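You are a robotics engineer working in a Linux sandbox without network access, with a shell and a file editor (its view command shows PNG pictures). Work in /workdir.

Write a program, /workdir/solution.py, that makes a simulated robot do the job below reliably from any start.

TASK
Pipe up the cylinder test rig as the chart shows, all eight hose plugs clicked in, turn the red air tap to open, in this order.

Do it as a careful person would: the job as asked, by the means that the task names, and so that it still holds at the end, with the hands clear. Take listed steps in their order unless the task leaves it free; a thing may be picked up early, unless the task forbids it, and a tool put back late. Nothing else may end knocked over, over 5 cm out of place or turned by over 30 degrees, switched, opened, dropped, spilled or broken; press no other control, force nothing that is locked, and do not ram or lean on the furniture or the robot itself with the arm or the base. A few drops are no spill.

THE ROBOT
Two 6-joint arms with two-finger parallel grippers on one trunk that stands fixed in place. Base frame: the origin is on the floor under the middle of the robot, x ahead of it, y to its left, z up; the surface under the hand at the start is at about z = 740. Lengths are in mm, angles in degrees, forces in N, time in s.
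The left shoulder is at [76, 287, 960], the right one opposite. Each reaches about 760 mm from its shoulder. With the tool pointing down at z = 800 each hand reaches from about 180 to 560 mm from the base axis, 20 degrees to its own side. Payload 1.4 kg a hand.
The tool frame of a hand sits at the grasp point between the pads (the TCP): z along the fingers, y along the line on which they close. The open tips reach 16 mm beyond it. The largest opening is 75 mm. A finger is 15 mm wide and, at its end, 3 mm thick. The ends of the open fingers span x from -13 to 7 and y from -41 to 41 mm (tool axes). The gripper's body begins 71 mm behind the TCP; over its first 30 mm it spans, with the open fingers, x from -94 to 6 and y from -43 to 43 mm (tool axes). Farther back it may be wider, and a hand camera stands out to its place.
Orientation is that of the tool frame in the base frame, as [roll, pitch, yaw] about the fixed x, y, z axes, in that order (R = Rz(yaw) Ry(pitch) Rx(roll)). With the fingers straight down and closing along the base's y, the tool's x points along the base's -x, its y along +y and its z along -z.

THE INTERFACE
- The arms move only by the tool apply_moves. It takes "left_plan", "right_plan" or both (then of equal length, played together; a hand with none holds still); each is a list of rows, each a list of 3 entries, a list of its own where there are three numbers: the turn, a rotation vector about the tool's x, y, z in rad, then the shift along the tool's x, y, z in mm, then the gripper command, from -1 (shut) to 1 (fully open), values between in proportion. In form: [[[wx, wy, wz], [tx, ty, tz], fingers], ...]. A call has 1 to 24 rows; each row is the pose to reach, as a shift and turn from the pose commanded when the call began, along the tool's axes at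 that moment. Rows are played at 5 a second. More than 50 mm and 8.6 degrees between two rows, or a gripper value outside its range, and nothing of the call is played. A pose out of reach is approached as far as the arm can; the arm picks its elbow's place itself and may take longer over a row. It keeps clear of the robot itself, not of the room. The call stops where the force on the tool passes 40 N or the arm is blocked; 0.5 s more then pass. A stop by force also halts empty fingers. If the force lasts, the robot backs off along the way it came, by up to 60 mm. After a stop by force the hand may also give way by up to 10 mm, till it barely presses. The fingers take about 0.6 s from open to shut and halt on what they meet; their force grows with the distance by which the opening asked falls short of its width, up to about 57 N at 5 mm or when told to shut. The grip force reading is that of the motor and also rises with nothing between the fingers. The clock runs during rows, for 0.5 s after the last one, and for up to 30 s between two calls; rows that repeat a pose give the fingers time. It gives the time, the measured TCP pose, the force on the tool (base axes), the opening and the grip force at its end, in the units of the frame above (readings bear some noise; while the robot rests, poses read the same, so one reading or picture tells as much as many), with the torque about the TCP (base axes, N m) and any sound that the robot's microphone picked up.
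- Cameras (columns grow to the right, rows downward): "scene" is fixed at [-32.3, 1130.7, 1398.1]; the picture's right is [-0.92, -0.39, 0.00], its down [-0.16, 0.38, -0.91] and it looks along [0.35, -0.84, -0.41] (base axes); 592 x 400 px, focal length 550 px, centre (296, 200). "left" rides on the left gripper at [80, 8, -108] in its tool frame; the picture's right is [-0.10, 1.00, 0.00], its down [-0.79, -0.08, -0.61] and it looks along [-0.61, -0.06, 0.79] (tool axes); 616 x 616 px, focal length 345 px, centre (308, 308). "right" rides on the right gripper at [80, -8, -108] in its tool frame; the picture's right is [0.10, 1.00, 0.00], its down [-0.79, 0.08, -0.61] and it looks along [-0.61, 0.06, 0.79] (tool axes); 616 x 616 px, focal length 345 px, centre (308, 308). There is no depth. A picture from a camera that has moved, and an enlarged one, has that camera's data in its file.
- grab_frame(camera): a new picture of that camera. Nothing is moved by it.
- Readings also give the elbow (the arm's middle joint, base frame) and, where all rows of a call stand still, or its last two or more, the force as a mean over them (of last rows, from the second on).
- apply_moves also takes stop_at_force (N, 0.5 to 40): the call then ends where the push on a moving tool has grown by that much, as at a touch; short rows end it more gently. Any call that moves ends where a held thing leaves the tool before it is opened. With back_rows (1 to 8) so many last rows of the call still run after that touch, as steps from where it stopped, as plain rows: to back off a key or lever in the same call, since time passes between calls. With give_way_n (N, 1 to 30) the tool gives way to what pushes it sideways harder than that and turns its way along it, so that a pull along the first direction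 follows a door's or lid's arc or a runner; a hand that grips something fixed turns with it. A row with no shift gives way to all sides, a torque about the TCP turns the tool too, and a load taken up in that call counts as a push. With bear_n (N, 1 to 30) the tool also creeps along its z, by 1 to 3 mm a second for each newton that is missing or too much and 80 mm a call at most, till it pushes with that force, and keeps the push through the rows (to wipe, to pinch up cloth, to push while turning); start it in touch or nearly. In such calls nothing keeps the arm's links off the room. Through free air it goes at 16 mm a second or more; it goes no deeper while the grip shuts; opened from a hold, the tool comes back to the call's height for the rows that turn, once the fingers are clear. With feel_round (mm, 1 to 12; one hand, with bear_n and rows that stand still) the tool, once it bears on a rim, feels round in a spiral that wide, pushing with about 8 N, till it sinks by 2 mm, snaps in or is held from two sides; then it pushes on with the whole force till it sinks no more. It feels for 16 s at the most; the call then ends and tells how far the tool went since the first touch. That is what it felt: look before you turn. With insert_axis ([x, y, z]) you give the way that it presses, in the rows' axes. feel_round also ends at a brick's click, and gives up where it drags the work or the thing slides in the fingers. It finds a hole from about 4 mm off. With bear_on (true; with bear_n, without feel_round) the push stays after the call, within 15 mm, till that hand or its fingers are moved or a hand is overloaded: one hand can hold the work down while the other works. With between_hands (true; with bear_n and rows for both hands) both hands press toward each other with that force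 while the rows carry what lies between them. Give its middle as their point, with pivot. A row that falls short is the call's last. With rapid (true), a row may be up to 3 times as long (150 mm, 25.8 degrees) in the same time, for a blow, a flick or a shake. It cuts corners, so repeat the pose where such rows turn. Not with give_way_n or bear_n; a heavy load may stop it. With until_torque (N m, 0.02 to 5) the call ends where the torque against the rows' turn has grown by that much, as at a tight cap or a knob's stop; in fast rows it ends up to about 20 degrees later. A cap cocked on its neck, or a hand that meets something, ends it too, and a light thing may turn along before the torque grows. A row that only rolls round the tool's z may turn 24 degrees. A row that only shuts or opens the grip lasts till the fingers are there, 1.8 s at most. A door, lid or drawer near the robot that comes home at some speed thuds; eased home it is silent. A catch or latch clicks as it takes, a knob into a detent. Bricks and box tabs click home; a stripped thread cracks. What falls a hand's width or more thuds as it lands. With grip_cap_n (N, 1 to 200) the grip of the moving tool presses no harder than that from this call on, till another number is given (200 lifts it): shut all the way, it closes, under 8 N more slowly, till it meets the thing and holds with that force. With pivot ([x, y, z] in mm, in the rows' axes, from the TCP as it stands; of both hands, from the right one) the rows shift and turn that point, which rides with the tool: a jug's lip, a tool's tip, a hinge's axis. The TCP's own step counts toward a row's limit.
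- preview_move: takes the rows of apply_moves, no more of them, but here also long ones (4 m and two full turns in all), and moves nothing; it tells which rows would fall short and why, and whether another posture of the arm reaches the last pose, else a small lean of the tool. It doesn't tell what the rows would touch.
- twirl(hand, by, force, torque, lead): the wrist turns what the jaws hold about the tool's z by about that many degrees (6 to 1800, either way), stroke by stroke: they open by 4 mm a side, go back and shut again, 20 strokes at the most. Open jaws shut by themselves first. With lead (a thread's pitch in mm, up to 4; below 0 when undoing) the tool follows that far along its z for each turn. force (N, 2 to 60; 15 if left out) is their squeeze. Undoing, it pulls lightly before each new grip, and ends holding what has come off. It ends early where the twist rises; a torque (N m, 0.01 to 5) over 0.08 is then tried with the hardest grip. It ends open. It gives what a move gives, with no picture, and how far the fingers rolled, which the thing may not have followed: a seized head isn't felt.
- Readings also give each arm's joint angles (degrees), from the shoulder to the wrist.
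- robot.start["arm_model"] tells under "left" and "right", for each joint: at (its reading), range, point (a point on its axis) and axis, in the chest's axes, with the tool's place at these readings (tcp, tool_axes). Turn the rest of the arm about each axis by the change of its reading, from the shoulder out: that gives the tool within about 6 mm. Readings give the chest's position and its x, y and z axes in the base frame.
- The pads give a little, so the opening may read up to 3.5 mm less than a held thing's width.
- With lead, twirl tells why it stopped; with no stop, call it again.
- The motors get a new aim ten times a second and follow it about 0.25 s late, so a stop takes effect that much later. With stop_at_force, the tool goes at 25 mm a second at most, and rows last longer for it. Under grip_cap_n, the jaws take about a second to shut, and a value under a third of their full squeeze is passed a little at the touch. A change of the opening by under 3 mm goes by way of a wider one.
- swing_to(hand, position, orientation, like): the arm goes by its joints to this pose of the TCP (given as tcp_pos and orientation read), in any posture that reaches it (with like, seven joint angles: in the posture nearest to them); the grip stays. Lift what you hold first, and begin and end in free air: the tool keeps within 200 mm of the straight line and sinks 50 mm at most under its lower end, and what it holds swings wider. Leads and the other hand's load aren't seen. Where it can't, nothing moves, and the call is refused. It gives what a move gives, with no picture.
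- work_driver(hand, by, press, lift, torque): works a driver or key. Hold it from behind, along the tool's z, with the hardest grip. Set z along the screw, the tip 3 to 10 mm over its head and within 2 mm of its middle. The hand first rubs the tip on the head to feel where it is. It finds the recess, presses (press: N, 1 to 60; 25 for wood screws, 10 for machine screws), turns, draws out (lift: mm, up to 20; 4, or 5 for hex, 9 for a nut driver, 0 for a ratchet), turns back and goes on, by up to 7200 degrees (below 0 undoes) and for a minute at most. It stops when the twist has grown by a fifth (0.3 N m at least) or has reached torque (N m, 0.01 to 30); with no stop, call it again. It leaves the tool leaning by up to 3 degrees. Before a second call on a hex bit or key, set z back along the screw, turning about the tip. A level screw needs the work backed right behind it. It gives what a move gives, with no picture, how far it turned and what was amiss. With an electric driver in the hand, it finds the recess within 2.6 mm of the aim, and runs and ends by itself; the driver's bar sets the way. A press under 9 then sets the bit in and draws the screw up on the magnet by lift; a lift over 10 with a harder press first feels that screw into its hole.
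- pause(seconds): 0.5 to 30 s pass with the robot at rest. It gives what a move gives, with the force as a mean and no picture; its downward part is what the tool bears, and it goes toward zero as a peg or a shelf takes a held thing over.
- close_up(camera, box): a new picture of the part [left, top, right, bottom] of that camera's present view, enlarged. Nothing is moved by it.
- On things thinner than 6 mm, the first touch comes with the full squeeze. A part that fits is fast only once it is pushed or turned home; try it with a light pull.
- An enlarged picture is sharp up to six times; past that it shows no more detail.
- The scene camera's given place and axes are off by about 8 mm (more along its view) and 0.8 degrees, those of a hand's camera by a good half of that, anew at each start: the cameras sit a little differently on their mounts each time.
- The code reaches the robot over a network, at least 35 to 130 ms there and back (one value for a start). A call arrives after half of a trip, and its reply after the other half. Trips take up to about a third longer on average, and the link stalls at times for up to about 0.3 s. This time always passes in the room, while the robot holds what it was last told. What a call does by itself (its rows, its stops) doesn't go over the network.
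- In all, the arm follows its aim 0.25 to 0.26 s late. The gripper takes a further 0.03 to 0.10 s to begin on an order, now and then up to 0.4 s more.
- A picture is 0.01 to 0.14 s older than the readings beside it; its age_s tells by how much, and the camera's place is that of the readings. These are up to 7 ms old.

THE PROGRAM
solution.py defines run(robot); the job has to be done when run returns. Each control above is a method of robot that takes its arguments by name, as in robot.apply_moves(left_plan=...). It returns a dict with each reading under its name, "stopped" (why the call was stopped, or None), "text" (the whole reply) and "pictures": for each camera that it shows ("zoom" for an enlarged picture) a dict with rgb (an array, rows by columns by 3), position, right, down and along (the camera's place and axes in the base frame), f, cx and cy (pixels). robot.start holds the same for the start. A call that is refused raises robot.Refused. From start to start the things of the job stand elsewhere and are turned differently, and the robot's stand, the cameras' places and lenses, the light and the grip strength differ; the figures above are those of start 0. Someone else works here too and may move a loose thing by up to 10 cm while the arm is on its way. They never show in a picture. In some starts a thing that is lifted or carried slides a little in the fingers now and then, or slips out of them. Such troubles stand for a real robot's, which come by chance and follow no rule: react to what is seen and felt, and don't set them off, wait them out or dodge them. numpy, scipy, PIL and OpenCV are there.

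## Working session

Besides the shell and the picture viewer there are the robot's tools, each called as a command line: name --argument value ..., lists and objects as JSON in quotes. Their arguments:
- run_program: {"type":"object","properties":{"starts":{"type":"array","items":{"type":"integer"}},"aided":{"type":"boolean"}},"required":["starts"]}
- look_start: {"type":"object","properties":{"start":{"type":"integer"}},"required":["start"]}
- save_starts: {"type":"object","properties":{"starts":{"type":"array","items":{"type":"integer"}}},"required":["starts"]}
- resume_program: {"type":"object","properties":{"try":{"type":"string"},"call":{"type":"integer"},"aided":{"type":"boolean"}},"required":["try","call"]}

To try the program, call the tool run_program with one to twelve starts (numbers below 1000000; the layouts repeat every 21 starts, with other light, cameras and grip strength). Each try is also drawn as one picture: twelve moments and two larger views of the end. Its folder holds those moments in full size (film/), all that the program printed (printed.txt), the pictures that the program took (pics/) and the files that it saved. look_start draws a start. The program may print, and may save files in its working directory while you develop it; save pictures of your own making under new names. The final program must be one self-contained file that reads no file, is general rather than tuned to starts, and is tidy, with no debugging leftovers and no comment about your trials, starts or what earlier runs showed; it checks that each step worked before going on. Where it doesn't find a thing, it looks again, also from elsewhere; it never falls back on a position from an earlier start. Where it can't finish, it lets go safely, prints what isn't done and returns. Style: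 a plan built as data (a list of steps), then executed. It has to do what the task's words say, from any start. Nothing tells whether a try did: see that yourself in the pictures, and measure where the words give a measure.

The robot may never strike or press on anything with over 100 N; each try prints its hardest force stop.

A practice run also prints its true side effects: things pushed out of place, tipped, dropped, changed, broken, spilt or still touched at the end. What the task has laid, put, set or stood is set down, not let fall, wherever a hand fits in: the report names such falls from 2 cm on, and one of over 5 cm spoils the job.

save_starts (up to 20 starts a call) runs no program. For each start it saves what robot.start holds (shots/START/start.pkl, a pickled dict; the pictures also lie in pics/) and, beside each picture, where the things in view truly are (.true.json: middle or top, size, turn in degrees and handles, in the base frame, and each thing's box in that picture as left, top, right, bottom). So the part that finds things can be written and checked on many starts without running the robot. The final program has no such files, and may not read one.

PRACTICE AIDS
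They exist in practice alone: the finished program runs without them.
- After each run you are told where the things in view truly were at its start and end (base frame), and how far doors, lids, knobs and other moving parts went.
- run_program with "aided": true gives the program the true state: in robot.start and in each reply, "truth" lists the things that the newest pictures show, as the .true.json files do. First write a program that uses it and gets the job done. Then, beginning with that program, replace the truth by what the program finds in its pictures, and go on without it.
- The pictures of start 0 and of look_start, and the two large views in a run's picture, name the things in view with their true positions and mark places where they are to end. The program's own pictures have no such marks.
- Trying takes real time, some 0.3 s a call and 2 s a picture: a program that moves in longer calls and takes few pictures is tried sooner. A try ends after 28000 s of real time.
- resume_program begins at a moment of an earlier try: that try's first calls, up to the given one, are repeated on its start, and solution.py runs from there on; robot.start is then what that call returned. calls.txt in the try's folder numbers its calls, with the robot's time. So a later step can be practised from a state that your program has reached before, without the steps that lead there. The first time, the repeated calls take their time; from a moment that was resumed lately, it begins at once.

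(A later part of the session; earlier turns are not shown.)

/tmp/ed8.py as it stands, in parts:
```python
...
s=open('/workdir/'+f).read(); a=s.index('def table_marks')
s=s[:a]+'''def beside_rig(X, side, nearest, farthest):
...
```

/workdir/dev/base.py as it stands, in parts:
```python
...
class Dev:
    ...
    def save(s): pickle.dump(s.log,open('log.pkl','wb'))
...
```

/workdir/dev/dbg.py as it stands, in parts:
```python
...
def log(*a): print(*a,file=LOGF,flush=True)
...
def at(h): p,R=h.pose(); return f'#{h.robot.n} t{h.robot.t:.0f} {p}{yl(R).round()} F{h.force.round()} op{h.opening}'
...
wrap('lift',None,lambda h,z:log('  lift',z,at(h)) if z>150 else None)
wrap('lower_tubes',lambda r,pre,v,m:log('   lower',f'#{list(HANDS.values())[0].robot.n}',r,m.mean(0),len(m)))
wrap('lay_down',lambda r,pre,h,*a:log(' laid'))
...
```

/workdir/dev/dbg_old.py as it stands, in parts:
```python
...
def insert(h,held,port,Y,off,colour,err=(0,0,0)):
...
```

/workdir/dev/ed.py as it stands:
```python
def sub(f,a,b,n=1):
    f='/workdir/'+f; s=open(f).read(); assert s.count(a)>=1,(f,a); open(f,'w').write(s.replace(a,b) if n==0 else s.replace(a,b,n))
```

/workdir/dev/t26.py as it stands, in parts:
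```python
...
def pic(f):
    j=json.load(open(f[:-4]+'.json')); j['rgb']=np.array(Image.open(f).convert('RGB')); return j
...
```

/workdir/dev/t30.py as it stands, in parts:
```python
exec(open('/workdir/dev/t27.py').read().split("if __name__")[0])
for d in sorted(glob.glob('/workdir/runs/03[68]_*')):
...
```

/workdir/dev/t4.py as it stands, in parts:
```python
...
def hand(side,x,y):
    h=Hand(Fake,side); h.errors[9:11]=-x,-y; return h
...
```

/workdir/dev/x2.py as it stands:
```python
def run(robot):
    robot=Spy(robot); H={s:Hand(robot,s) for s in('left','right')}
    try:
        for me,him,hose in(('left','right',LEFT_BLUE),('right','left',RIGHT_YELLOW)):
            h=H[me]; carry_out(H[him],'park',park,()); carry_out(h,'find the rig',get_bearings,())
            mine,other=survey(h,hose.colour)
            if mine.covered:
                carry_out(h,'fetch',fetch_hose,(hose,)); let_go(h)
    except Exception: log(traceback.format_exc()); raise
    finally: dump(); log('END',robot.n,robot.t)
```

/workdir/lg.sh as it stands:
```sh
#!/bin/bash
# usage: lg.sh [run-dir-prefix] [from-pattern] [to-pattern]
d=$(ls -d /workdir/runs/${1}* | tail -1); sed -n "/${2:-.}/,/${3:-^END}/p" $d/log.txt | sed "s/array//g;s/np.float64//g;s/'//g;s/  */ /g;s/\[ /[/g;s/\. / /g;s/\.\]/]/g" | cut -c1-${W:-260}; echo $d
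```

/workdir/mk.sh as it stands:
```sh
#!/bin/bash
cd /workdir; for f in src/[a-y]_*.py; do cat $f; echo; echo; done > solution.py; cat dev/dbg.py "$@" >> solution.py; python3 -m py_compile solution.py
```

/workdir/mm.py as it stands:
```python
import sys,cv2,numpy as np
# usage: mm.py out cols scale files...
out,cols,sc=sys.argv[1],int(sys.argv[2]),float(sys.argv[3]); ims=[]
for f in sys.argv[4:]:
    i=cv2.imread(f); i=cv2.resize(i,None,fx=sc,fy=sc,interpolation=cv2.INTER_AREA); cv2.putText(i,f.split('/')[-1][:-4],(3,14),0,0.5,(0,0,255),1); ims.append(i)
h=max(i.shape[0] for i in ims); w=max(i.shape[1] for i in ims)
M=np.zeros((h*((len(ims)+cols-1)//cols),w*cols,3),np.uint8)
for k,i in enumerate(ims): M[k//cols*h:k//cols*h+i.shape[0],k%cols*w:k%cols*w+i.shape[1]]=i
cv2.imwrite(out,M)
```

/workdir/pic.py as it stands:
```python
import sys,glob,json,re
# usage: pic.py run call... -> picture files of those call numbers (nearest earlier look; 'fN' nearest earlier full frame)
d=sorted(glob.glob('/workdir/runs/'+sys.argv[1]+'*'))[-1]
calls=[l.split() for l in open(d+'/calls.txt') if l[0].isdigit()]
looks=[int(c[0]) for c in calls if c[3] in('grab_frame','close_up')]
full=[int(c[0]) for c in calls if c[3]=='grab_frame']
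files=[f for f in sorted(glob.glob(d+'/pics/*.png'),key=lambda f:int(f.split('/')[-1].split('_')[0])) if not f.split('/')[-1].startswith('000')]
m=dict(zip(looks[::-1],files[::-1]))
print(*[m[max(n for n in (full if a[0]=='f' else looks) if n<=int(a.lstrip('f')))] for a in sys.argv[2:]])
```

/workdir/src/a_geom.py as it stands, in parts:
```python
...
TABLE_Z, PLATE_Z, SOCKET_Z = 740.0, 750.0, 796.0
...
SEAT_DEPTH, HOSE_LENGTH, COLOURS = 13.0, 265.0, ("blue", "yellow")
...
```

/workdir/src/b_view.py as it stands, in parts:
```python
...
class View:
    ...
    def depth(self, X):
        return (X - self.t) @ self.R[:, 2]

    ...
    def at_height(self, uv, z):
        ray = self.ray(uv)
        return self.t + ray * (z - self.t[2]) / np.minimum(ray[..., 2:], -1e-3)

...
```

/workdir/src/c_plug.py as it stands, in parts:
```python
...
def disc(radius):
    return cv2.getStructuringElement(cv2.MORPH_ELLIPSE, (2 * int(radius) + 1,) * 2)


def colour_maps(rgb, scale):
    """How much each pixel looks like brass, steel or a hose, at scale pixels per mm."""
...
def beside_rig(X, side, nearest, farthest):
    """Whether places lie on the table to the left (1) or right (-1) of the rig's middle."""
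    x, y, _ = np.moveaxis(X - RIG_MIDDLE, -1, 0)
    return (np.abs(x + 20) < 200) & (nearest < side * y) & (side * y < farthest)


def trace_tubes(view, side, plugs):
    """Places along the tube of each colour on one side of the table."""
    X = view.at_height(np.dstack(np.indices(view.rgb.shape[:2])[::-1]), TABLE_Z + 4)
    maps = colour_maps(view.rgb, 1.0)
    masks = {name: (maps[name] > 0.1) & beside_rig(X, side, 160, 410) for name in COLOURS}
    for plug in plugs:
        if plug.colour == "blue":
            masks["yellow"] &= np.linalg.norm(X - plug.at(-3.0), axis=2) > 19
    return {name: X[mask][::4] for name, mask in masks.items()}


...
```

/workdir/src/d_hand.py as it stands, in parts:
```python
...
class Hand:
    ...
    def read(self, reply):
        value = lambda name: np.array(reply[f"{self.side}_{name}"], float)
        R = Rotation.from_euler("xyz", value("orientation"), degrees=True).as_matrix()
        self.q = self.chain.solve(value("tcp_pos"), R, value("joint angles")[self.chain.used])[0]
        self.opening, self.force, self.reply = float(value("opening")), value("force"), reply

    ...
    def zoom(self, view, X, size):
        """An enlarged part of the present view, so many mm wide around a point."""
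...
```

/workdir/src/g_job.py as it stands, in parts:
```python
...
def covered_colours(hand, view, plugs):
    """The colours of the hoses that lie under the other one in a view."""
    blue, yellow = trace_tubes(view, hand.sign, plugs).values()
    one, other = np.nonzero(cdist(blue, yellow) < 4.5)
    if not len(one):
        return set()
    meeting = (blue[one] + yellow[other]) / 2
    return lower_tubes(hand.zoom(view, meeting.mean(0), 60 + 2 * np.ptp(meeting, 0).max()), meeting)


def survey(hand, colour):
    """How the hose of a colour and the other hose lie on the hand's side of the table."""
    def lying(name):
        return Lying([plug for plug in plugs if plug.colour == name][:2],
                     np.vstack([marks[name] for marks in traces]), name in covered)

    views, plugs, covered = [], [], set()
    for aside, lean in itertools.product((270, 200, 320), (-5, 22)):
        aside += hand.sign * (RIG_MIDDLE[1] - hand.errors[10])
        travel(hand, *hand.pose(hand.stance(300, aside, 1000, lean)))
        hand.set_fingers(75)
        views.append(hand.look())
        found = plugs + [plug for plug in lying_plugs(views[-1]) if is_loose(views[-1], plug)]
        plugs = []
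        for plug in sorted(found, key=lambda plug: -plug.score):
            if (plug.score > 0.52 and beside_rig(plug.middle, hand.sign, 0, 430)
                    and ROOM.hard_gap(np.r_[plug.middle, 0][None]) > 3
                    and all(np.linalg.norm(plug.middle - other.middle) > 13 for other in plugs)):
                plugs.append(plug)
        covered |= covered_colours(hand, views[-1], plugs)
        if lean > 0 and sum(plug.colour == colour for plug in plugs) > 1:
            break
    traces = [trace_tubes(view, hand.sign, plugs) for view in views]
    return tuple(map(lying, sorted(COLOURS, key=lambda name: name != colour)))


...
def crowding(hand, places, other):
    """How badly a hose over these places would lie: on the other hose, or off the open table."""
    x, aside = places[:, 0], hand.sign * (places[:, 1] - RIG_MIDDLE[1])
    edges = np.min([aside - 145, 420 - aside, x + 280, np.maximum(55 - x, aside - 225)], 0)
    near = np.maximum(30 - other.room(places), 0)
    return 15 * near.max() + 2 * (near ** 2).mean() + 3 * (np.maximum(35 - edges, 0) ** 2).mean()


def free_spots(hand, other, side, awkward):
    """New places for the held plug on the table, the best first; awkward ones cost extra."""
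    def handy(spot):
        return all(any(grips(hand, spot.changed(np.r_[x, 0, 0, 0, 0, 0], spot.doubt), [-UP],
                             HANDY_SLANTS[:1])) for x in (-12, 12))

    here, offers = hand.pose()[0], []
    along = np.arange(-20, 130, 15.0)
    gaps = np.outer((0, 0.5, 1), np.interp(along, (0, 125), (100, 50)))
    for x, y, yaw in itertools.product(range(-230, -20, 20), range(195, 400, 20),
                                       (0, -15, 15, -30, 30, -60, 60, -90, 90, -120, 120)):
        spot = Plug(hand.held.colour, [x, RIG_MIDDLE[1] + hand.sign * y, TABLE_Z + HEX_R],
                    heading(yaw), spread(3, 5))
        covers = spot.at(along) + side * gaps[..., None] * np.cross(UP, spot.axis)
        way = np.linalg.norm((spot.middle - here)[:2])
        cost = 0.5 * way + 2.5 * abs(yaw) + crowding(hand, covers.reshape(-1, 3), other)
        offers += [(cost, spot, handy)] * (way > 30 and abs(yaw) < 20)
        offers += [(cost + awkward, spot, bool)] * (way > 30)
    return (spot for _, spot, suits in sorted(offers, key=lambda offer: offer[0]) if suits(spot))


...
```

```bash
cd /workdir; for r in 49 53 43 38; do W=220 ./lg.sh 040_start$r | grep -E 'survey|lower|PRINT|took|lift|/runs'; done; python3 mm.py view/a.png 4 0.55 $(for r in 49 53 43 38; do python3 pic.py 040_start$r $(grep lower runs/040_start$r/log.txt | head -4 | sed -E 's/.*#([0-9]+) .*/\1/'); done)
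```

```text
 lower #19 {blue} [-72.8 392.6 744 ] 6
 lower #23 {blue} [-69.3 389.6 744 ] 23
 survey #23 open True covered True False [[-220.2 381.9 748.8] az17 t89 s0.81 d[-2.2 0.9 0.8] Ty106t90, [-205.3 330.2 748.7] az17 t89 s0.78 d[-1.3 1.2 0.7] Ty106t90] other [([-97., 391]), ([-94., 445])]
 lower #27 {blue} [-73.7 393 744 ] 2
 lower #31 {blue} [-71.8 386.4 744 ] 21
 survey #31 open True covered True False [[-220.2 380.7 748.4] az17 t89 s0.80 d[-2.2 -0.3 0.4] Ty106t90, [-205.5 329 748.7] az17 t89 s0.78 d[-1.5 -0 0.7] Ty106t90] other [([-94., 445]), ([-97., 390])]
 took #41 t62 [-96.8 391.5 790 ][-1 -13 -0] F[-0 0 -1] op13.0 [-1.1 -0 11.6] a74.8 b0.0
 lift 160 #41 t62 [-96.8 391.5 790 ][-1 -13 -0] F[-0 0 -1] op13.0
/workdir/runs/040_start49
 survey #21 open True covered False False [[-194.4 368.5 747.9] az-32 t88 s0.69 d[0.6 0.5 -0.1] Ty58t90, [-225.6 323.4 748.4] az-31 t89 s0.63 d[-1.6 0.4 0.4] Ty58t90] other [([-107., 380]), ([-104., 326])]
 survey #45 open True covered False False [[-114.7 -147.8 747.9] az-2 t89 s0.81 d[-3.7 -1.8 -0.1] Ty87t90, [-112.2 -93.9 747.9] az-3 t88 s0.81 d[-3.2 -1.9 -0.1] Ty88t90] other [([-89., -232]), ([-86., -286])]
/workdir/runs/040_start53
 lower #25 set() [-103 380.5 744 ] 1
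 survey #25 open True covered False False [[-216.9 334.7 748.4] az-4 t89 s0.68 d[-1.9 0.7 0.4] Ty84t90, [-211.5 388.1 748.4] az-7 t89 s0.66 d[-1.5 1.1 0.4] Ty83t90] other [([-112., 438]), ([-138., 396])]
 survey #46 open True covered False False [[-227.9 -82.3 748 ] az11 t89 s0.82 d[-2.9 -1.3 0 ] Ty100t90, [-218.4 -135.5 748.2] az11 t89 s0.82 d[-2.4 -1.5 0.2] Ty100t90] other [([-184., -200]), ([-173., -253])]
/workdir/runs/040_start43
 lower #22 set() [-47.3 379.8 744 ] 1
 lower #32 {yellow} [-40.1 377.3 744 ] 1
 survey #32 open True covered False True [[-81.7 419.8 747.7] az5 t86 s0.65 d[-2.7 0.8 -1.3] Ty95t87, [-79.1 374.1 747.6] az1 t89 s0.60 d[-3.1 0.1 -0.4] Ty91t90] other [([-154., 400]), ([-146., 455])]
 lower #48 {blue} [-154.9 -106.4 744 ] 2
 lower #52 {blue} [-154.2 -95.7 744 ] 8
 survey #52 open False covered False True [[-232.7 -51.2 749.1] az-25 t86 s0.76 d[-0.7 -1.2 1.1] Ty-114t87, [-217.3 -37.6 748 ] az-61 t92 s0.75 d[-3.3 -2.6 -1 ] Ty-152t97] other [([-228., -191]), ([-136., -236])]
/workdir/runs/040_start38
```

View /workdir/view/a.png

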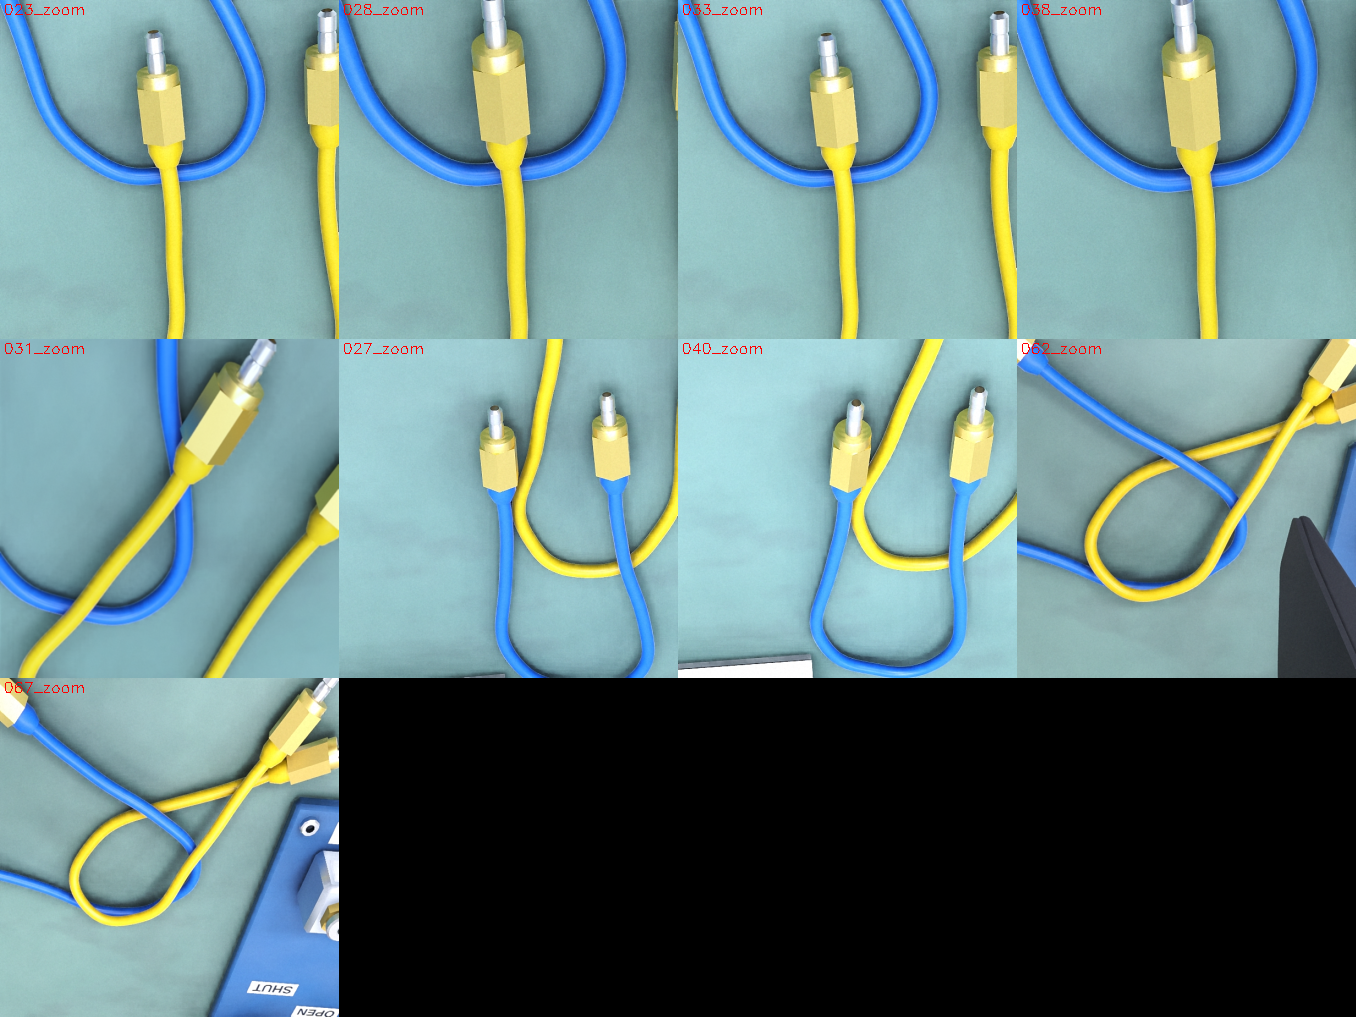

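```bash
cd /workdir && cat >> dev/ed.py <<'E'
def between(f,a,b,new):
    f='/workdir/'+f; s=open(f).read(); i=s.index(a); j=s.index(b,i) if b else len(s); open(f,'w').write(s[:i]+new+s[j:])
E
cat > /tmp/e.py <<'E'
import sys,re; sys.path.insert(0,'/workdir/dev'); from ed import *
between('src/c_plug.py','def trace_tubes',None,'''def open_table(view, side, plugs):
    """Where each pixel lies on the table, and those on one side of it where yellow is hose."""
    X = view.at_height(np.dstack(np.indices(view.rgb.shape[:2])[::-1]), TABLE_Z + 4)
    mask = beside_rig(X, side, 160, 410)
    for plug in plugs:
        if plug.colour == "blue":
            mask &= np.linalg.norm(X - plug.at(-3.0), axis=2) > 19
    return X, mask


def trace_tubes(view, side, plugs):
    """Places along the tube of each colour on one side of the table."""
    (X, table), maps = open_table(view, side, plugs), colour_maps(view.rgb, 1.0)
    return {name: X[table & (maps[name] > 0.1)][::4] for name in COLOURS}


def lower_tubes(view, side, plugs, scale):
    """The colours of the tubes that the other one cuts in two where they meet, in a close view."""
    (_, table), maps = open_table(view, side, plugs), colour_maps(view.rgb, scale)
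    tubes = [(table & (maps[name] > 0.3)).astype(np.uint8) for name in ("blue", "warm")]
    meeting = cv2.dilate(tubes[0], disc(2.5 * scale)) & cv2.dilate(tubes[1], disc(2.5 * scale))
    count, crossings = cv2.connectedComponents(cv2.dilate(meeting, disc(7 * scale)))
    lower = set()
    for (colour, tube), crossing in itertools.product(zip(COLOURS, tubes), range(1, count)):
        pieces = cv2.connectedComponents(tube * (crossings == crossing))[1]
        if (np.bincount(pieces.ravel())[1:] > 15 * scale ** 2).sum() > 1:
            lower.add(colour)
    return lower
''')
between('src/g_job.py','    one, other = np.nonzero','def survey','''    meeting = blue[cdist(blue, yellow).min(1, initial=np.inf) < 16]
    if not len(meeting):
        return set()
    middle = (meeting.min(0) + meeting.max(0)) / 2
    near = hand.zoom(view, middle, 70 + 1.3 * np.ptp(meeting, axis=0).max())
    return lower_tubes(near, hand.sign, plugs, near.f / near.depth(middle))


''')
between('src/g_job.py','        cost = 0.5 * way','    return (spot for','''        cost = 0.5 * way + 2.5 * abs(yaw) + crowding(hand, covers.reshape(-1, 3), other)
        if way > 30:
            offers += [(cost, spot, handy)] * (abs(yaw) < 20) + [(cost + awkward, spot, bool)]
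''')
sub('dev/dbg.py',"lambda r,pre,v,m:log('   lower',f'#{list(HANDS.values())[0].robot.n}',r,m.mean(0),len(m))","lambda r,pre,v,sd,pl,sc:log('   lower',f'#{list(HANDS.values())[0].robot.n}',r,round(sc,1))")
E
python3 /tmp/e.py; ./mk.sh dev/x2.py; awk 'length>100{print FILENAME": "FNR}' src/*.py
```

```text
(no output)
```

run_program --starts '[49,53,43,38,42,14]' --aided true

```text
start 49: the program ran to its end; ended at 189 s after 118 calls; force stops 0; side effects: none; picture: runs/041_start49/film.png
truly, at the start (base frame, mm): yellow air hose middle [461.0, 260.0, 745.0]; yellow hose plug middle [370.0, 290.0, 748.0], turned 89.0 degrees; yellow hose plug middle [369.0, 234.0, 748.0], turned 89.0 degrees; blue air hose middle [346.0, 225.0, 744.0]; blue hose plug middle [251.0, 226.0, 748.0], turned 106.0 degrees; blue hose plug middle [265.0, 174.0, 748.0], turned 106.0 degrees; yellow air hose middle [389.0, -242.0, 744.0]; yellow hose plug middle [298.0, -215.0, 748.0], turned 90.0 degrees; yellow hose plug middle [298.0, -269.0, 748.0], turned 90.0 degrees; blue air hose middle [423.0, -395.0, 744.0]; blue hose plug middle [329.0, -384.0, 748.0], turned 100.0 degrees; blue hose plug middle [338.0, -437.0, 748.0], turned 100.0 degrees; red air tap middle [466.0, -155.0, 796.0], turned to 0.0 degrees (shut 0.0, open -90.0); piping chart middle [640.0, -42.0, 873.0], turned -91.0 degrees; valve bonnet middle [281.0, -522.0, 767.0], turned 90.0 degrees; valve bonnet middle [344.0, -519.0, 767.0], turned 85.0 degrees
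truly, at the end (base frame, mm): yellow air hose middle [537.0, 241.0, 744.0]; yellow hose plug middle [462.0, 314.0, 748.0], turned 63.0 degrees; yellow hose plug middle [436.0, 210.0, 748.0], turned 90.0 degrees; blue air hose middle [344.0, 225.0, 744.0]; blue hose plug middle [249.0, 221.0, 748.0], turned 109.0 degrees; blue hose plug middle [265.0, 174.0, 748.0], turned 106.0 degrees; yellow air hose middle [389.0, -242.0, 744.0]; yellow hose plug middle [298.0, -215.0, 748.0], turned 90.0 degrees; yellow hose plug middle [298.0, -269.0, 748.0], turned 90.0 degrees; blue air hose middle [423.0, -395.0, 744.0]; blue hose plug middle [329.0, -384.0, 748.0], turned 100.0 degrees; blue hose plug middle [338.0, -437.0, 748.0], turned 100.0 degrees; red air tap middle [466.0, -155.0, 796.0], turned to 0.0 degrees (shut 0.0, open -90.0); blue t-shirt middle [218.0, 553.0, 766.0], its own corners (two of the hem, then the upper outer ends) [[329.0, 500.0, 742.0], [207.0, 477.0, 742.0], [311.0, 623.0, 751.0], [305.0, 425.0, 741.0]], the middle of its top edge [117.0, 519.0, 743.0], 17% lying open; valve bonnet middle [281.0, -522.0, 767.0], turned 90.0 degrees; valve bonnet middle [344.0, -519.0, 767.0], turned 85.0 degrees
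truly, parts that move: red air tap turns from 0 (shut) to -90 (open) degrees: 0 at the start, 0 to 0 on the way, 0 at the end
fetch: the blue plug has slipped out of the fingers

start 53: the program ran to its end; ended at 164 s after 96 calls; force stops 0; side effects: none; picture: runs/041_start53/film.png
truly, at the start (base frame, mm): yellow air hose middle [503.0, 202.0, 744.0]; yellow hose plug middle [410.0, 223.0, 748.0], turned 94.0 degrees; yellow hose plug middle [413.0, 170.0, 748.0], turned 93.0 degrees; blue air hose middle [391.0, 152.0, 750.0]; blue hose plug middle [324.0, 213.0, 748.0], turned 58.0 degrees; blue hose plug middle [295.0, 168.0, 748.0], turned 58.0 degrees; yellow air hose middle [501.0, -278.0, 744.0]; yellow hose plug middle [410.0, -247.0, 748.0], turned 88.0 degrees; yellow hose plug middle [408.0, -301.0, 748.0], turned 87.0 degrees; blue air hose middle [518.0, -409.0, 744.0]; blue hose plug middle [426.0, -387.0, 748.0], turned 93.0 degrees; blue hose plug middle [428.0, -441.0, 748.0], turned 93.0 degrees; red air tap middle [516.0, -155.0, 796.0], turned to 0.0 degrees (shut 0.0, open -90.0); blue t-shirt middle [268.0, 553.0, 766.0], its own corners (two of the hem, then the upper outer ends) [[379.0, 500.0, 742.0], [257.0, 477.0, 742.0], [361.0, 623.0, 751.0], [355.0, 425.0, 741.0]], the middle of its top edge [167.0, 519.0, 743.0], 17% lying open; valve bonnet middle [331.0, -522.0, 767.0], turned 90.0 degrees; folded green t-shirt middle [577.0, 541.0, 769.0], turned -89.0 degrees
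truly, at the end (base frame, mm): yellow air hose middle [503.0, 202.0, 744.0]; yellow hose plug middle [410.0, 223.0, 748.0], turned 93.0 degrees; yellow hose plug middle [413.0, 170.0, 748.0], turned 93.0 degrees; blue air hose middle [387.0, 288.0, 745.0]; blue hose plug middle [285.0, 307.0, 748.0], turned 90.0 degrees; blue hose plug middle [326.0, 202.0, 748.0], turned 120.0 degrees; yellow air hose middle [501.0, -278.0, 744.0]; yellow hose plug middle [410.0, -247.0, 748.0], turned 88.0 degrees; yellow hose plug middle [408.0, -301.0, 748.0], turned 87.0 degrees; blue air hose middle [518.0, -409.0, 744.0]; blue hose plug middle [426.0, -387.0, 748.0], turned 93.0 degrees; blue hose plug middle [428.0, -441.0, 748.0], turned 93.0 degrees; red air tap middle [516.0, -155.0, 796.0], turned to 0.0 degrees (shut 0.0, open -90.0); blue t-shirt middle [268.0, 553.0, 766.0], its own corners (two of the hem, then the upper outer ends) [[379.0, 500.0, 742.0], [257.0, 477.0, 742.0], [361.0, 623.0, 751.0], [355.0, 425.0, 741.0]], the middle of its top edge [167.0, 519.0, 743.0], 17% lying open; valve bonnet middle [331.0, -522.0, 767.0], turned 90.0 degrees; valve bonnet middle [394.0, -519.0, 767.0], turned 85.0 degrees
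truly, parts that move: red air tap turns from 0 (shut) to -90 (open) degrees: 0 at the start, 0 to 0 on the way, 0 at the end

start 43: the program ran to its end; ended at 168 s after 96 calls; force stops 0; side effects: none; picture: runs/041_start43/film.png
truly, at the start (base frame, mm): yellow air hose middle [467.0, 311.0, 747.0]; yellow hose plug middle [405.0, 384.0, 748.0], turned 56.0 degrees; yellow hose plug middle [379.0, 342.0, 749.0], turned 54.0 degrees; blue air hose middle [398.0, 296.0, 744.0]; blue hose plug middle [309.0, 332.0, 748.0], turned 83.0 degrees; blue hose plug middle [304.0, 279.0, 748.0], turned 84.0 degrees; yellow air hose middle [389.0, -146.0, 744.0]; yellow hose plug middle [294.0, -136.0, 748.0], turned 100.0 degrees; yellow hose plug middle [303.0, -189.0, 748.0], turned 100.0 degrees; blue air hose middle [426.0, -258.0, 744.0]; blue hose plug middle [331.0, -256.0, 748.0], turned 105.0 degrees; blue hose plug middle [345.0, -308.0, 748.0], turned 105.0 degrees; red air tap middle [516.0, -55.0, 796.0], turned to 0.0 degrees (shut 0.0, open -90.0); valve bonnet middle [331.0, -422.0, 767.0], turned 90.0 degrees; valve bonnet middle [394.0, -419.0, 767.0], turned 85.0 degrees; piping chart middle [679.0, 62.0, 873.0], turned -89.0 degrees
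truly, at the end (base frame, mm): yellow air hose middle [586.0, 387.0, 744.0]; yellow hose plug middle [482.0, 386.0, 748.0], turned 108.0 degrees; yellow hose plug middle [532.0, 298.0, 748.0], turned 131.0 degrees; blue air hose middle [396.0, 298.0, 744.0]; blue hose plug middle [306.0, 332.0, 748.0], turned 85.0 degrees; blue hose plug middle [304.0, 279.0, 748.0], turned 84.0 degrees; yellow air hose middle [389.0, -146.0, 744.0]; yellow hose plug middle [294.0, -136.0, 748.0], turned 100.0 degrees; yellow hose plug middle [303.0, -189.0, 748.0], turned 100.0 degrees; blue air hose middle [426.0, -258.0, 744.0]; blue hose plug middle [331.0, -256.0, 748.0], turned 105.0 degrees; blue hose plug middle [345.0, -308.0, 748.0], turned 105.0 degrees; red air tap middle [516.0, -55.0, 796.0], turned to 0.0 degrees (shut 0.0, open -90.0); valve bonnet middle [331.0, -422.0, 767.0], turned 90.0 degrees; valve bonnet middle [394.0, -419.0, 767.0], turned 85.0 degrees; valve bonnet middle [454.0, -422.0, 767.0], turned 92.0 degrees
truly, parts that move: red air tap turns from 0 (shut) to -90 (open) degrees: 0 at the start, 0 to 0 on the way, 0 at the end

start 38: the program ran to its end; ended at 312 s after 173 calls; force stops 0; side effects: none; picture: runs/041_start38/film.png
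truly, at the start (base frame, mm): yellow air hose middle [505.0, 412.0, 744.0]; yellow hose plug middle [418.0, 450.0, 748.0], turned 84.0 degrees; yellow hose plug middle [410.0, 396.0, 748.0], turned 83.0 degrees; blue air hose middle [582.0, 397.0, 747.0]; blue hose plug middle [490.0, 414.0, 749.0], turned 95.0 degrees; blue hose plug middle [493.0, 369.0, 748.0], turned 91.0 degrees; yellow air hose middle [410.0, -107.0, 750.0]; yellow hose plug middle [355.0, -40.0, 749.0], turned -152.0 degrees; yellow hose plug middle [337.0, -55.0, 748.0], turned -114.0 degrees; blue air hose middle [422.0, -140.0, 747.0]; blue hose plug middle [338.0, -200.0, 748.0], turned 143.0 degrees; blue hose plug middle [433.0, -245.0, 748.0], turned 169.0 degrees; red air tap middle [566.0, -5.0, 796.0], turned to 0.0 degrees (shut 0.0, open -90.0); valve bonnet middle [381.0, -372.0, 767.0], turned 90.0 degrees; valve bonnet middle [444.0, -370.0, 767.0], turned 85.0 degrees; valve bonnet middle [504.0, -372.0, 767.0], turned 91.0 degrees
truly, at the end (base frame, mm): yellow air hose middle [505.0, 412.0, 744.0]; yellow hose plug middle [418.0, 450.0, 748.0], turned 84.0 degrees; yellow hose plug middle [410.0, 396.0, 748.0], turned 83.0 degrees; blue air hose middle [445.0, 324.0, 744.0]; blue hose plug middle [357.0, 377.0, 748.0], turned 75.0 degrees; blue hose plug middle [352.0, 281.0, 748.0], turned 97.0 degrees; yellow air hose middle [470.0, -244.0, 747.0]; yellow hose plug middle [380.0, -302.0, 748.0], turned -73.0 degrees; yellow hose plug middle [381.0, -186.0, 752.0], turned -105.0 degrees; blue air hose middle [434.0, -146.0, 744.0]; blue hose plug middle [349.0, -202.0, 748.0], turned 142.0 degrees; blue hose plug middle [429.0, -247.0, 748.0], turned 159.0 degrees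; red air tap middle [566.0, -5.0, 796.0], turned to 0.0 degrees (shut 0.0, open -90.0); valve bonnet middle [444.0, -370.0, 767.0], turned 85.0 degrees; valve bonnet middle [381.0, -372.0, 767.0], turned 90.0 degrees; valve bonnet middle [504.0, -372.0, 767.0], turned 91.0 degrees
truly, parts that move: red air tap turns from 0 (shut) to -90 (open) degrees: 0 at the start, 0 to 0 on the way, 0 at the end

start 42: the program ran to its end; ended at 89 s after 46 calls; force stops 0; side effects: none; picture: runs/041_start42/film.png
truly, at the start (base frame, mm): yellow air hose middle [432.0, 359.0, 744.0]; yellow hose plug middle [345.0, 400.0, 748.0], turned 81.0 degrees; yellow hose plug middle [337.0, 347.0, 748.0], turned 81.0 degrees; blue air hose middle [396.0, 261.0, 744.0]; blue hose plug middle [305.0, 291.0, 748.0], turned 88.0 degrees; blue hose plug middle [303.0, 237.0, 748.0], turned 88.0 degrees; yellow air hose middle [396.0, -195.0, 744.0]; yellow hose plug middle [318.0, -139.0, 748.0], turned 71.0 degrees; yellow hose plug middle [300.0, -190.0, 748.0], turned 71.0 degrees; blue air hose middle [554.0, -288.0, 744.0]; blue hose plug middle [477.0, -233.0, 748.0], turned 71.0 degrees; blue hose plug middle [459.0, -284.0, 748.0], turned 70.0 degrees; red air tap middle [516.0, -55.0, 796.0], turned to 0.0 degrees (shut 0.0, open -90.0); valve bonnet middle [331.0, -422.0, 767.0], turned 90.0 degrees; valve bonnet middle [394.0, -419.0, 767.0], turned 85.0 degrees
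truly, at the end (base frame, mm): yellow air hose middle [432.0, 359.0, 744.0]; yellow hose plug middle [345.0, 400.0, 748.0], turned 81.0 degrees; yellow hose plug middle [337.0, 347.0, 748.0], turned 81.0 degrees; blue air hose middle [396.0, 261.0, 744.0]; blue hose plug middle [305.0, 291.0, 748.0], turned 88.0 degrees; blue hose plug middle [303.0, 237.0, 748.0], turned 88.0 degrees; yellow air hose middle [396.0, -195.0, 744.0]; yellow hose plug middle [318.0, -139.0, 748.0], turned 71.0 degrees; yellow hose plug middle [300.0, -190.0, 748.0], turned 71.0 degrees; blue air hose middle [554.0, -288.0, 744.0]; blue hose plug middle [477.0, -233.0, 748.0], turned 71.0 degrees; blue hose plug middle [459.0, -284.0, 748.0], turned 70.0 degrees; red air tap middle [516.0, -55.0, 796.0], turned to 0.0 degrees (shut 0.0, open -90.0); valve bonnet middle [331.0, -422.0, 767.0], turned 90.0 degrees; valve bonnet middle [394.0, -419.0, 767.0], turned 85.0 degrees; valve bonnet middle [454.0, -422.0, 767.0], turned 92.0 degrees
truly, parts that move: red air tap turns from 0 (shut) to -90 (open) degrees: 0 at the start, 0 to 0 on the way, 0 at the end

start 14: the program ran to its end; ended at 87 s after 47 calls; force stops 0; side effects: none; picture: runs/041_start14/film.png
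truly, at the start (base frame, mm): yellow air hose middle [392.0, 362.0, 744.0]; yellow hose plug middle [300.0, 388.0, 748.0], turned 91.0 degrees; yellow hose plug middle [301.0, 334.0, 748.0], turned 91.0 degrees; blue air hose middle [531.0, 269.0, 744.0]; blue hose plug middle [445.0, 311.0, 748.0], turned 80.0 degrees; blue hose plug middle [436.0, 258.0, 748.0], turned 80.0 degrees; yellow air hose middle [405.0, -158.0, 744.0]; yellow hose plug middle [311.0, -141.0, 748.0], turned 96.0 degrees; yellow hose plug middle [317.0, -194.0, 748.0], turned 96.0 degrees; blue air hose middle [568.0, -262.0, 744.0]; blue hose plug middle [480.0, -226.0, 748.0], turned 84.0 degrees; blue hose plug middle [474.0, -279.0, 748.0], turned 84.0 degrees; red air tap middle [516.0, -55.0, 796.0], turned to 0.0 degrees (shut 0.0, open -90.0)
truly, at the end (base frame, mm): yellow air hose middle [392.0, 362.0, 744.0]; yellow hose plug middle [300.0, 388.0, 748.0], turned 91.0 degrees; yellow hose plug middle [301.0, 334.0, 748.0], turned 91.0 degrees; blue air hose middle [531.0, 269.0, 744.0]; blue hose plug middle [445.0, 311.0, 748.0], turned 80.0 degrees; blue hose plug middle [436.0, 258.0, 748.0], turned 80.0 degrees; yellow air hose middle [405.0, -158.0, 744.0]; yellow hose plug middle [311.0, -141.0, 748.0], turned 96.0 degrees; yellow hose plug middle [317.0, -194.0, 748.0], turned 96.0 degrees; blue air hose middle [568.0, -262.0, 744.0]; blue hose plug middle [480.0, -226.0, 748.0], turned 84.0 degrees; blue hose plug middle [474.0, -279.0, 748.0], turned 84.0 degrees; red air tap middle [516.0, -55.0, 796.0], turned to 0.0 degrees (shut 0.0, open -90.0); valve bonnet middle [331.0, -422.0, 767.0], turned 90.0 degrees; valve bonnet middle [394.0, -420.0, 767.0],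 turned 85.0 degrees; valve bonnet middle [454.0, -422.0, 767.0], turned 91.0 degrees
truly, parts that move: red air tap turns from 0 (shut) to -90 (open) degrees: 0 at the start, 0 to 0 on the way, 0 at the end
```

```bash
cd /workdir; for r in 49 53 43 38 42 14; do W=200 ./lg.sh 041_start$r | grep -E 'survey|lower|PRINT|took|released|/runs'; done; python3 mm.py view/a.png 4 0.55 $(for r in 53 38 42; do python3 pic.py 041_start$r $(grep lower runs/041_start$r/log.txt | head -7 | sed -E 's/.*#([0-9]+) .*/\1/') 2>/dev/null; done)
```

```text
 lower #19 {blue} 5.1
 lower #23 {blue} 5.2
 survey #23 open True covered True False [[-220.4 381.8 748.5] az17 t89 s0.79 d[-2.4 0.8 0.5] Ty106t90, [-205.6 330.3 748.7] az16 t89 s0.78 d[-1.6 1.3 0.7] Ty106t90] other [([-97., 446]), ([-95., 389]
 lower #27 {blue} 5.2
 lower #31 {blue} 5.1
 survey #31 open True covered True False [[-220 381 748.2] az17 t89 s0.81 d[-2 -0 0.2] Ty106t90, [-205.1 329 748.6] az17 t89 s0.77 d[-1.1 -0 0.6] Ty106t90] other [([-97., 390]), ([-93., 445])]
 took #43 t67 [-96.7 390.5 789.5][-0 -12 0] F[0 1 -1] op13.0 [-1.2 0 11.6] a75.3 b-0.0
 released #52 t82 [-23 362.9 833.7][0 -4 -0] F[-4 1 -0] op27.0
 survey #59 open True covered False False [[-219.9 380.4 748.3] az16 t89 s0.82 d[-1.9 -0.6 0.3] Ty106t90, [-205.2 328.6 748.7] az16 t88 s0.76 d[-1.2 -0.4 0.7] Ty106t90] other [([-2., 467]), ([-27., 36
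PRINT fetch: the blue plug has slipped out of the fingers
 released #76 t118 [-187.8 389.9 855.5][17 -27 0] F[3 -1 -2] op27.0
 survey #83 open True covered False False [[-219.2 376.8 748.8] az19 t89 s0.81 d[-2.2 -0.2 0.8] Ty109t90, [-205.5 328.8 748.6] az16 t88 s0.79 d[-1.5 -0.2 0.6] Ty106t90] other [([-2., 467]), ([-27., 36
 took #92 t146 [-211.6 378.8 789.4][19 -27 -0] F[-1 -1 -1] op13.0 [-1.4 0 12.4] a62.8 b0.0
 released #97 t152 [-189.4 387.9 826.2][19 -28 0] F[0 0 -2] op27.0
 survey #118 open True covered False False [[-170.7 -115 748.5] az-0 t89 s0.86 d[0.3 -1 0.5] Ty90t90, [-170.5 -61.2 748 ] az-0 t88 s0.85 d[0.5 -1.2 -0 ] Ty90t90] other [([-135., -229]), ([-126., -282]
/workdir/runs/041_start49
 lower #19 {yellow, blue} 4.8
 lower #23 {yellow, blue} 5.3
 survey #23 open True covered True True [[-194 368.3 747.6] az-32 t87 s0.68 d[1 0.3 -0.4] Ty58t90, [-225.6 323.4 748.3] az-31 t89 s0.66 d[-1.6 0.4 0.3] Ty58t90] other [([-106., 380]), ([-104., 326])]
 lower #27 {yellow, blue} 4.8
 lower #31 {yellow, blue} 5.3
 survey #31 open True covered True True [[-193.9 368.1 747.7] az-32 t88 s0.69 d[1.1 0.1 -0.3] Ty58t90, [-226 323.2 748.5] az-31 t89 s0.62 d[-2 0.2 0.5] Ty58t90] other [([-107., 380]), ([-102., 325])]
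 took #42 t70 [-193.2 367 790.6][-32 -15 0] F[1 0 -2] op13.0 [-2.1 -0 12 ] a75.2 b0.0
 released #51 t85 [-212.3 464.5 829.6][-0 -15 0] F[-0 0 -2] op27.0
 survey #58 open True covered False False [[-234.4 461.2 747.7] az-1 t87 s0.70 d[-1.4 0.2 -0.3] Ty90t91, [-192.5 357.2 748.5] az28 t88 s0.70 d[0.5 0.2 0.5] Ty118t90] other [([-103., 325]), ([-104., 37
 took #67 t114 [-226.2 463.8 789.9][1 -27 -0] F[0 -0 -2] op13.2 [-1.1 -0 11.9] a63.2 b0.0
 released #72 t120 [-202.1 463.4 827.3][0 -28 -0] F[-1 0 -2] op27.2
 survey #96 open True covered False False [[-114 -147.6 747.8] az-2 t88 s0.82 d[-3 -1.6 -0.2] Ty87t90, [-111.5 -93.7 747.8] az-2 t88 s0.81 d[-2.5 -1.7 -0.2] Ty88t90] other [([-86., -287]), ([-92., -23
/workdir/runs/041_start53
 lower #22 {blue} 3.7
 lower #26 {blue} 3.7
 survey #26 open True covered True False [[-217.1 334.4 748.7] az-4 t89 s0.67 d[-2.1 0.4 0.7] Ty84t90, [-211.8 388.1 748.5] az-6 t89 s0.65 d[-1.8 1.1 0.5] Ty83t90] other [([-135., 395]), ([-113., 438]
 lower #30 {blue} 3.7
 lower #34 {blue} 3.7
 survey #34 open True covered True False [[-217.2 333.4 748.3] az-5 t90 s0.68 d[-2.2 -0.6 0.3] Ty84t90, [-211.8 386.7 748.3] az-6 t89 s0.65 d[-1.8 -0.3 0.3] Ty83t90] other [([-134., 395]), ([-112., 43
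 took #45 t77 [-111.2 437 788 ][-34 -15 -0] F[1 -1 -2] op12.9 [-2.7 0 10.8] a74.8 b-0.0
 released #54 t93 [-39.3 442.7 834.4][15 4 -0] F[0 0 -2] op26.9
 survey #61 open True covered False False [[-208.8 387.1 748.8] az-6 t89 s0.69 d[1.2 0.1 0.8] Ty84t90, [-214 334 748.8] az-5 t89 s0.68 d[1 0 0.8] Ty84t90] other [([-34., 442]), ([18., 356])]
 took #70 t122 [-203.2 387.8 790.3][-6 -27 0] F[-2 -0 -2] op12.9 [-2.2 -0 12 ] a62.8 b0.0
 released #75 t129 [-183.6 385.2 827.2][-6 -28 -0] F[-4 -1 -1] op27.0
 survey #96 open True covered False False [[-217.7 -134.7 747.8] az10 t88 s0.85 d[-1.7 -0.7 -0.2] Ty100t90, [-227.5 -81.8 748.5] az10 t89 s0.80 d[-2.5 -0.8 0.5] Ty100t90] other [([-184., -200]), ([-17
/workdir/runs/041_start43
 lower #23 {yellow, blue} 4.2
 lower #27 {yellow} 4.2
 lower #31 {yellow} 4.2
 lower #35 {yellow, blue} 4.3
 lower #39 {yellow} 4.2
 lower #43 {yellow} 4.2
 survey #43 open True covered True True [[-73.9 374.3 747.7] az-0 t88 s0.55 d[2.1 0.3 -0.3] Ty91t90, [-76.5 420 747.6] az3 t86 s0.55 d[2.5 1 -1.4] Ty95t87] other [([-154., 401]), ([-150., 456])]
 lower #47 {yellow, blue} 4.2
 lower #51 {yellow, blue} 4.3
 survey #51 open True covered True True [[-80.9 419.2 747.6] az4 t86 s0.59 d[-1.9 0.2 -1.4] Ty95t87, [-78.7 373.7 747.9] az-0 t89 s0.54 d[-2.7 -0.3 -0.1] Ty91t90] other [([-149., 454]), ([-153., 401])
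 took #64 t113 [-77.3 419.4 788.3][4 -2 -0] F[1 -1 -2] op13.2 [-1.4 -0 9.6] a85.1 b-0.0
 released #73 t129 [-202.1 384 826.5][-15 -5 -0] F[-0 1 -1] op27.0
 survey #80 open True covered False False [[-216.3 286 747.8] az5 t89 s0.79 d[0.7 0 -0.2] Ty94t90, [-210.9 383.5 747.5] az-15 t88 s0.74 d[1.1 -0.5 -0.5] Ty75t90] other [([-156., 402]), ([-148., 456])]
 took #94 t164 [-206.1 381.6 790.9][-15 -27 0] F[-0 0 -3] op12.8 [-1.5 0 11.2] a63.1 b-0.0
 released #99 t170 [-183.3 376.2 824.9][-15 -27 -0] F[1 0 -2] op26.8
 lower #115 {yellow, blue} 2.9
 lower #119 {yellow, blue} 2.3
 survey #119 open False covered True True [[-232 -51 748.7] az-25 t85 s0.78 d[0 -1 0.7] Ty-114t87, [-217.1 -36.7 748 ] az-61 t92 s0.72 d[-3.1 -1.7 -1 ] Ty-152t97] other [([-228., -191])]
 lower #123 {yellow, blue} 2.3
 lower #127 {yellow, blue} 3.3
 survey #127 open False covered True True [[-231.6 -50.6 748.9] az-25 t85 s0.77 d[0.4 -0.6 0.9] Ty-114t87, [-213.9 -35.5 748.5] az-62 t92 s0.73 d[0.1 -0.5 -0.5] Ty-152t97] other [([-227., -191]), ([-1
 took #139 t250 [-235.9 -48.9 789.3][-25 9 -0] F[-0 0 -3] op13.0 [-5.2 -0 14.1] a95.3 b0.0
 released #148 t270 [-198.2 -180.4 837.9][-15 6 0] F[2 -0 -2] op27.0
 lower #153 {blue} 3.3
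 lower #157 {blue} 3.4
 survey #157 open True covered False True [[-189.5 -181.5 748.6] az-15 t90 s0.83 d[-1.5 -0.5 -3.4] Ty-106t94, [-188.4 -297.2 749.2] az16 t92 s0.74 d[0.6 -0.2 0.2] Ty-75t94] other [([-216., -193]), ([-
 took #168 t305 [-183.2 -184.7 790.1][-16 -27 -0] F[0 -0 -2] op13.0 [-1.4 -0 12.6] a63.2 b0.0
 released #173 t312 [-158.5 -191.9 829 ][-16 -26 0] F[-1 1 -1] op27.0
/workdir/runs/041_start38
 survey #24 open True covered False False [[-214.7 292.1 747.7] az-1 t89 s0.78 d[1.3 0.1 -0.3] Ty88t90, [-213 346 748] az-2 t89 s0.77 d[1 -0 0] Ty88t90] other [([-168., 455]), ([-177., 402])]
 lower #46 set() 4.6
 survey #46 open True covered False False [[-221.5 -137 747.2] az-19 t85 s0.80 d[-2.5 -2 -0.8] Ty71t90, [-201.3 -84.7 748.1] az-20 t89 s0.80 d[-0.3 -0.7 0.1] Ty71t90] other [([-56., -231]), ([-43., -1
/workdir/runs/041_start42
 lower #25 set() 4.2
 survey #25 open True covered False False [[-76.8 367.1 748 ] az-10 t89 s0.77 d[-2.8 1.1 0 ] Ty80t90, [-85.9 314 748 ] az-10 t88 s0.74 d[-2.9 1 -0 ] Ty80t90] other [([-217., 444]), ([-216., 390])]
 lower #47 set() 4.2
 survey #47 open True covered False False [[-204.8 -141.5 748.8] az7 t88 s0.73 d[-2.8 -2.5 0.8] Ty96t90, [-210.4 -87.6 748.3] az6 t88 s0.71 d[-2.4 -1.6 0.3] Ty96t90] other [([-38., -173]), ([-44., -22
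/workdir/runs/041_start14
```

View /workdir/view/a.png

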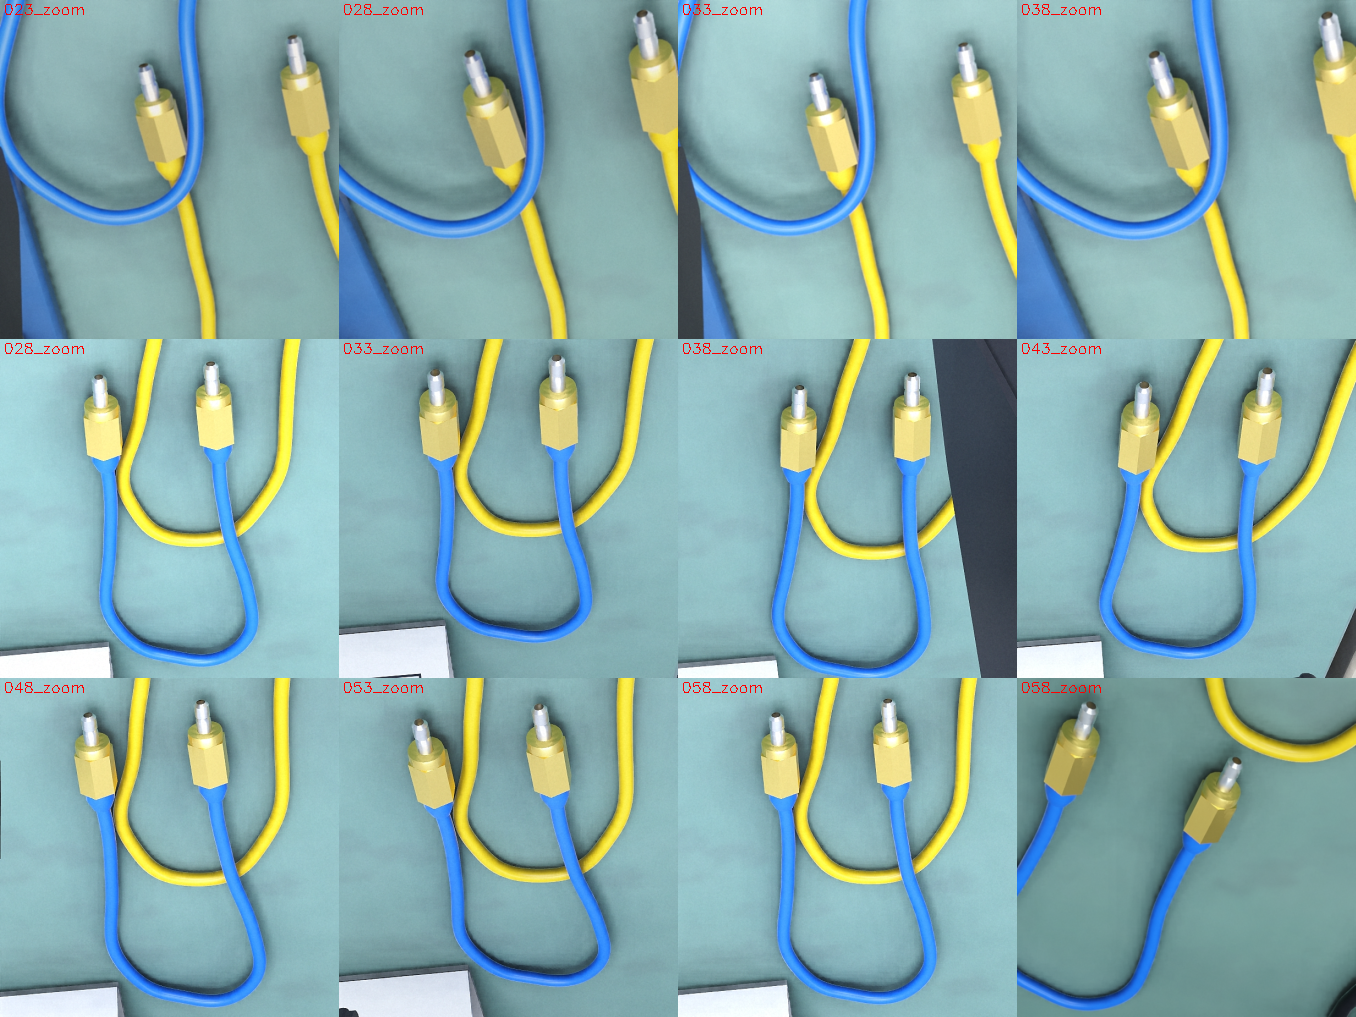

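```bash
cd /workdir && cat > dev/t31.py <<'E'
exec(open('/workdir/dev/t26.py').read().split("def items")[0])
out=[]
for f,sc in(('041_start53/pics/023',4.8),('041_start38/pics/028',4.2),('041_start49/pics/023',5.1)):
    p=pic(f'/workdir/runs/{f}_zoom.png'); m=colour_maps(p['rgb'],sc)
    im=np.zeros_like(p['rgb']); im[...,2]=255*(m['blue']>0.3); im[...,0]=255*(m['warm']>0.3); im[...,1]=120*(m['blue']>0.02)
    out.append(im)
Image.fromarray(np.hstack(out)).resize((1386,462)).save('/workdir/view/a.png')
E
python3 dev/t31.py
```

```text
(no output)
```

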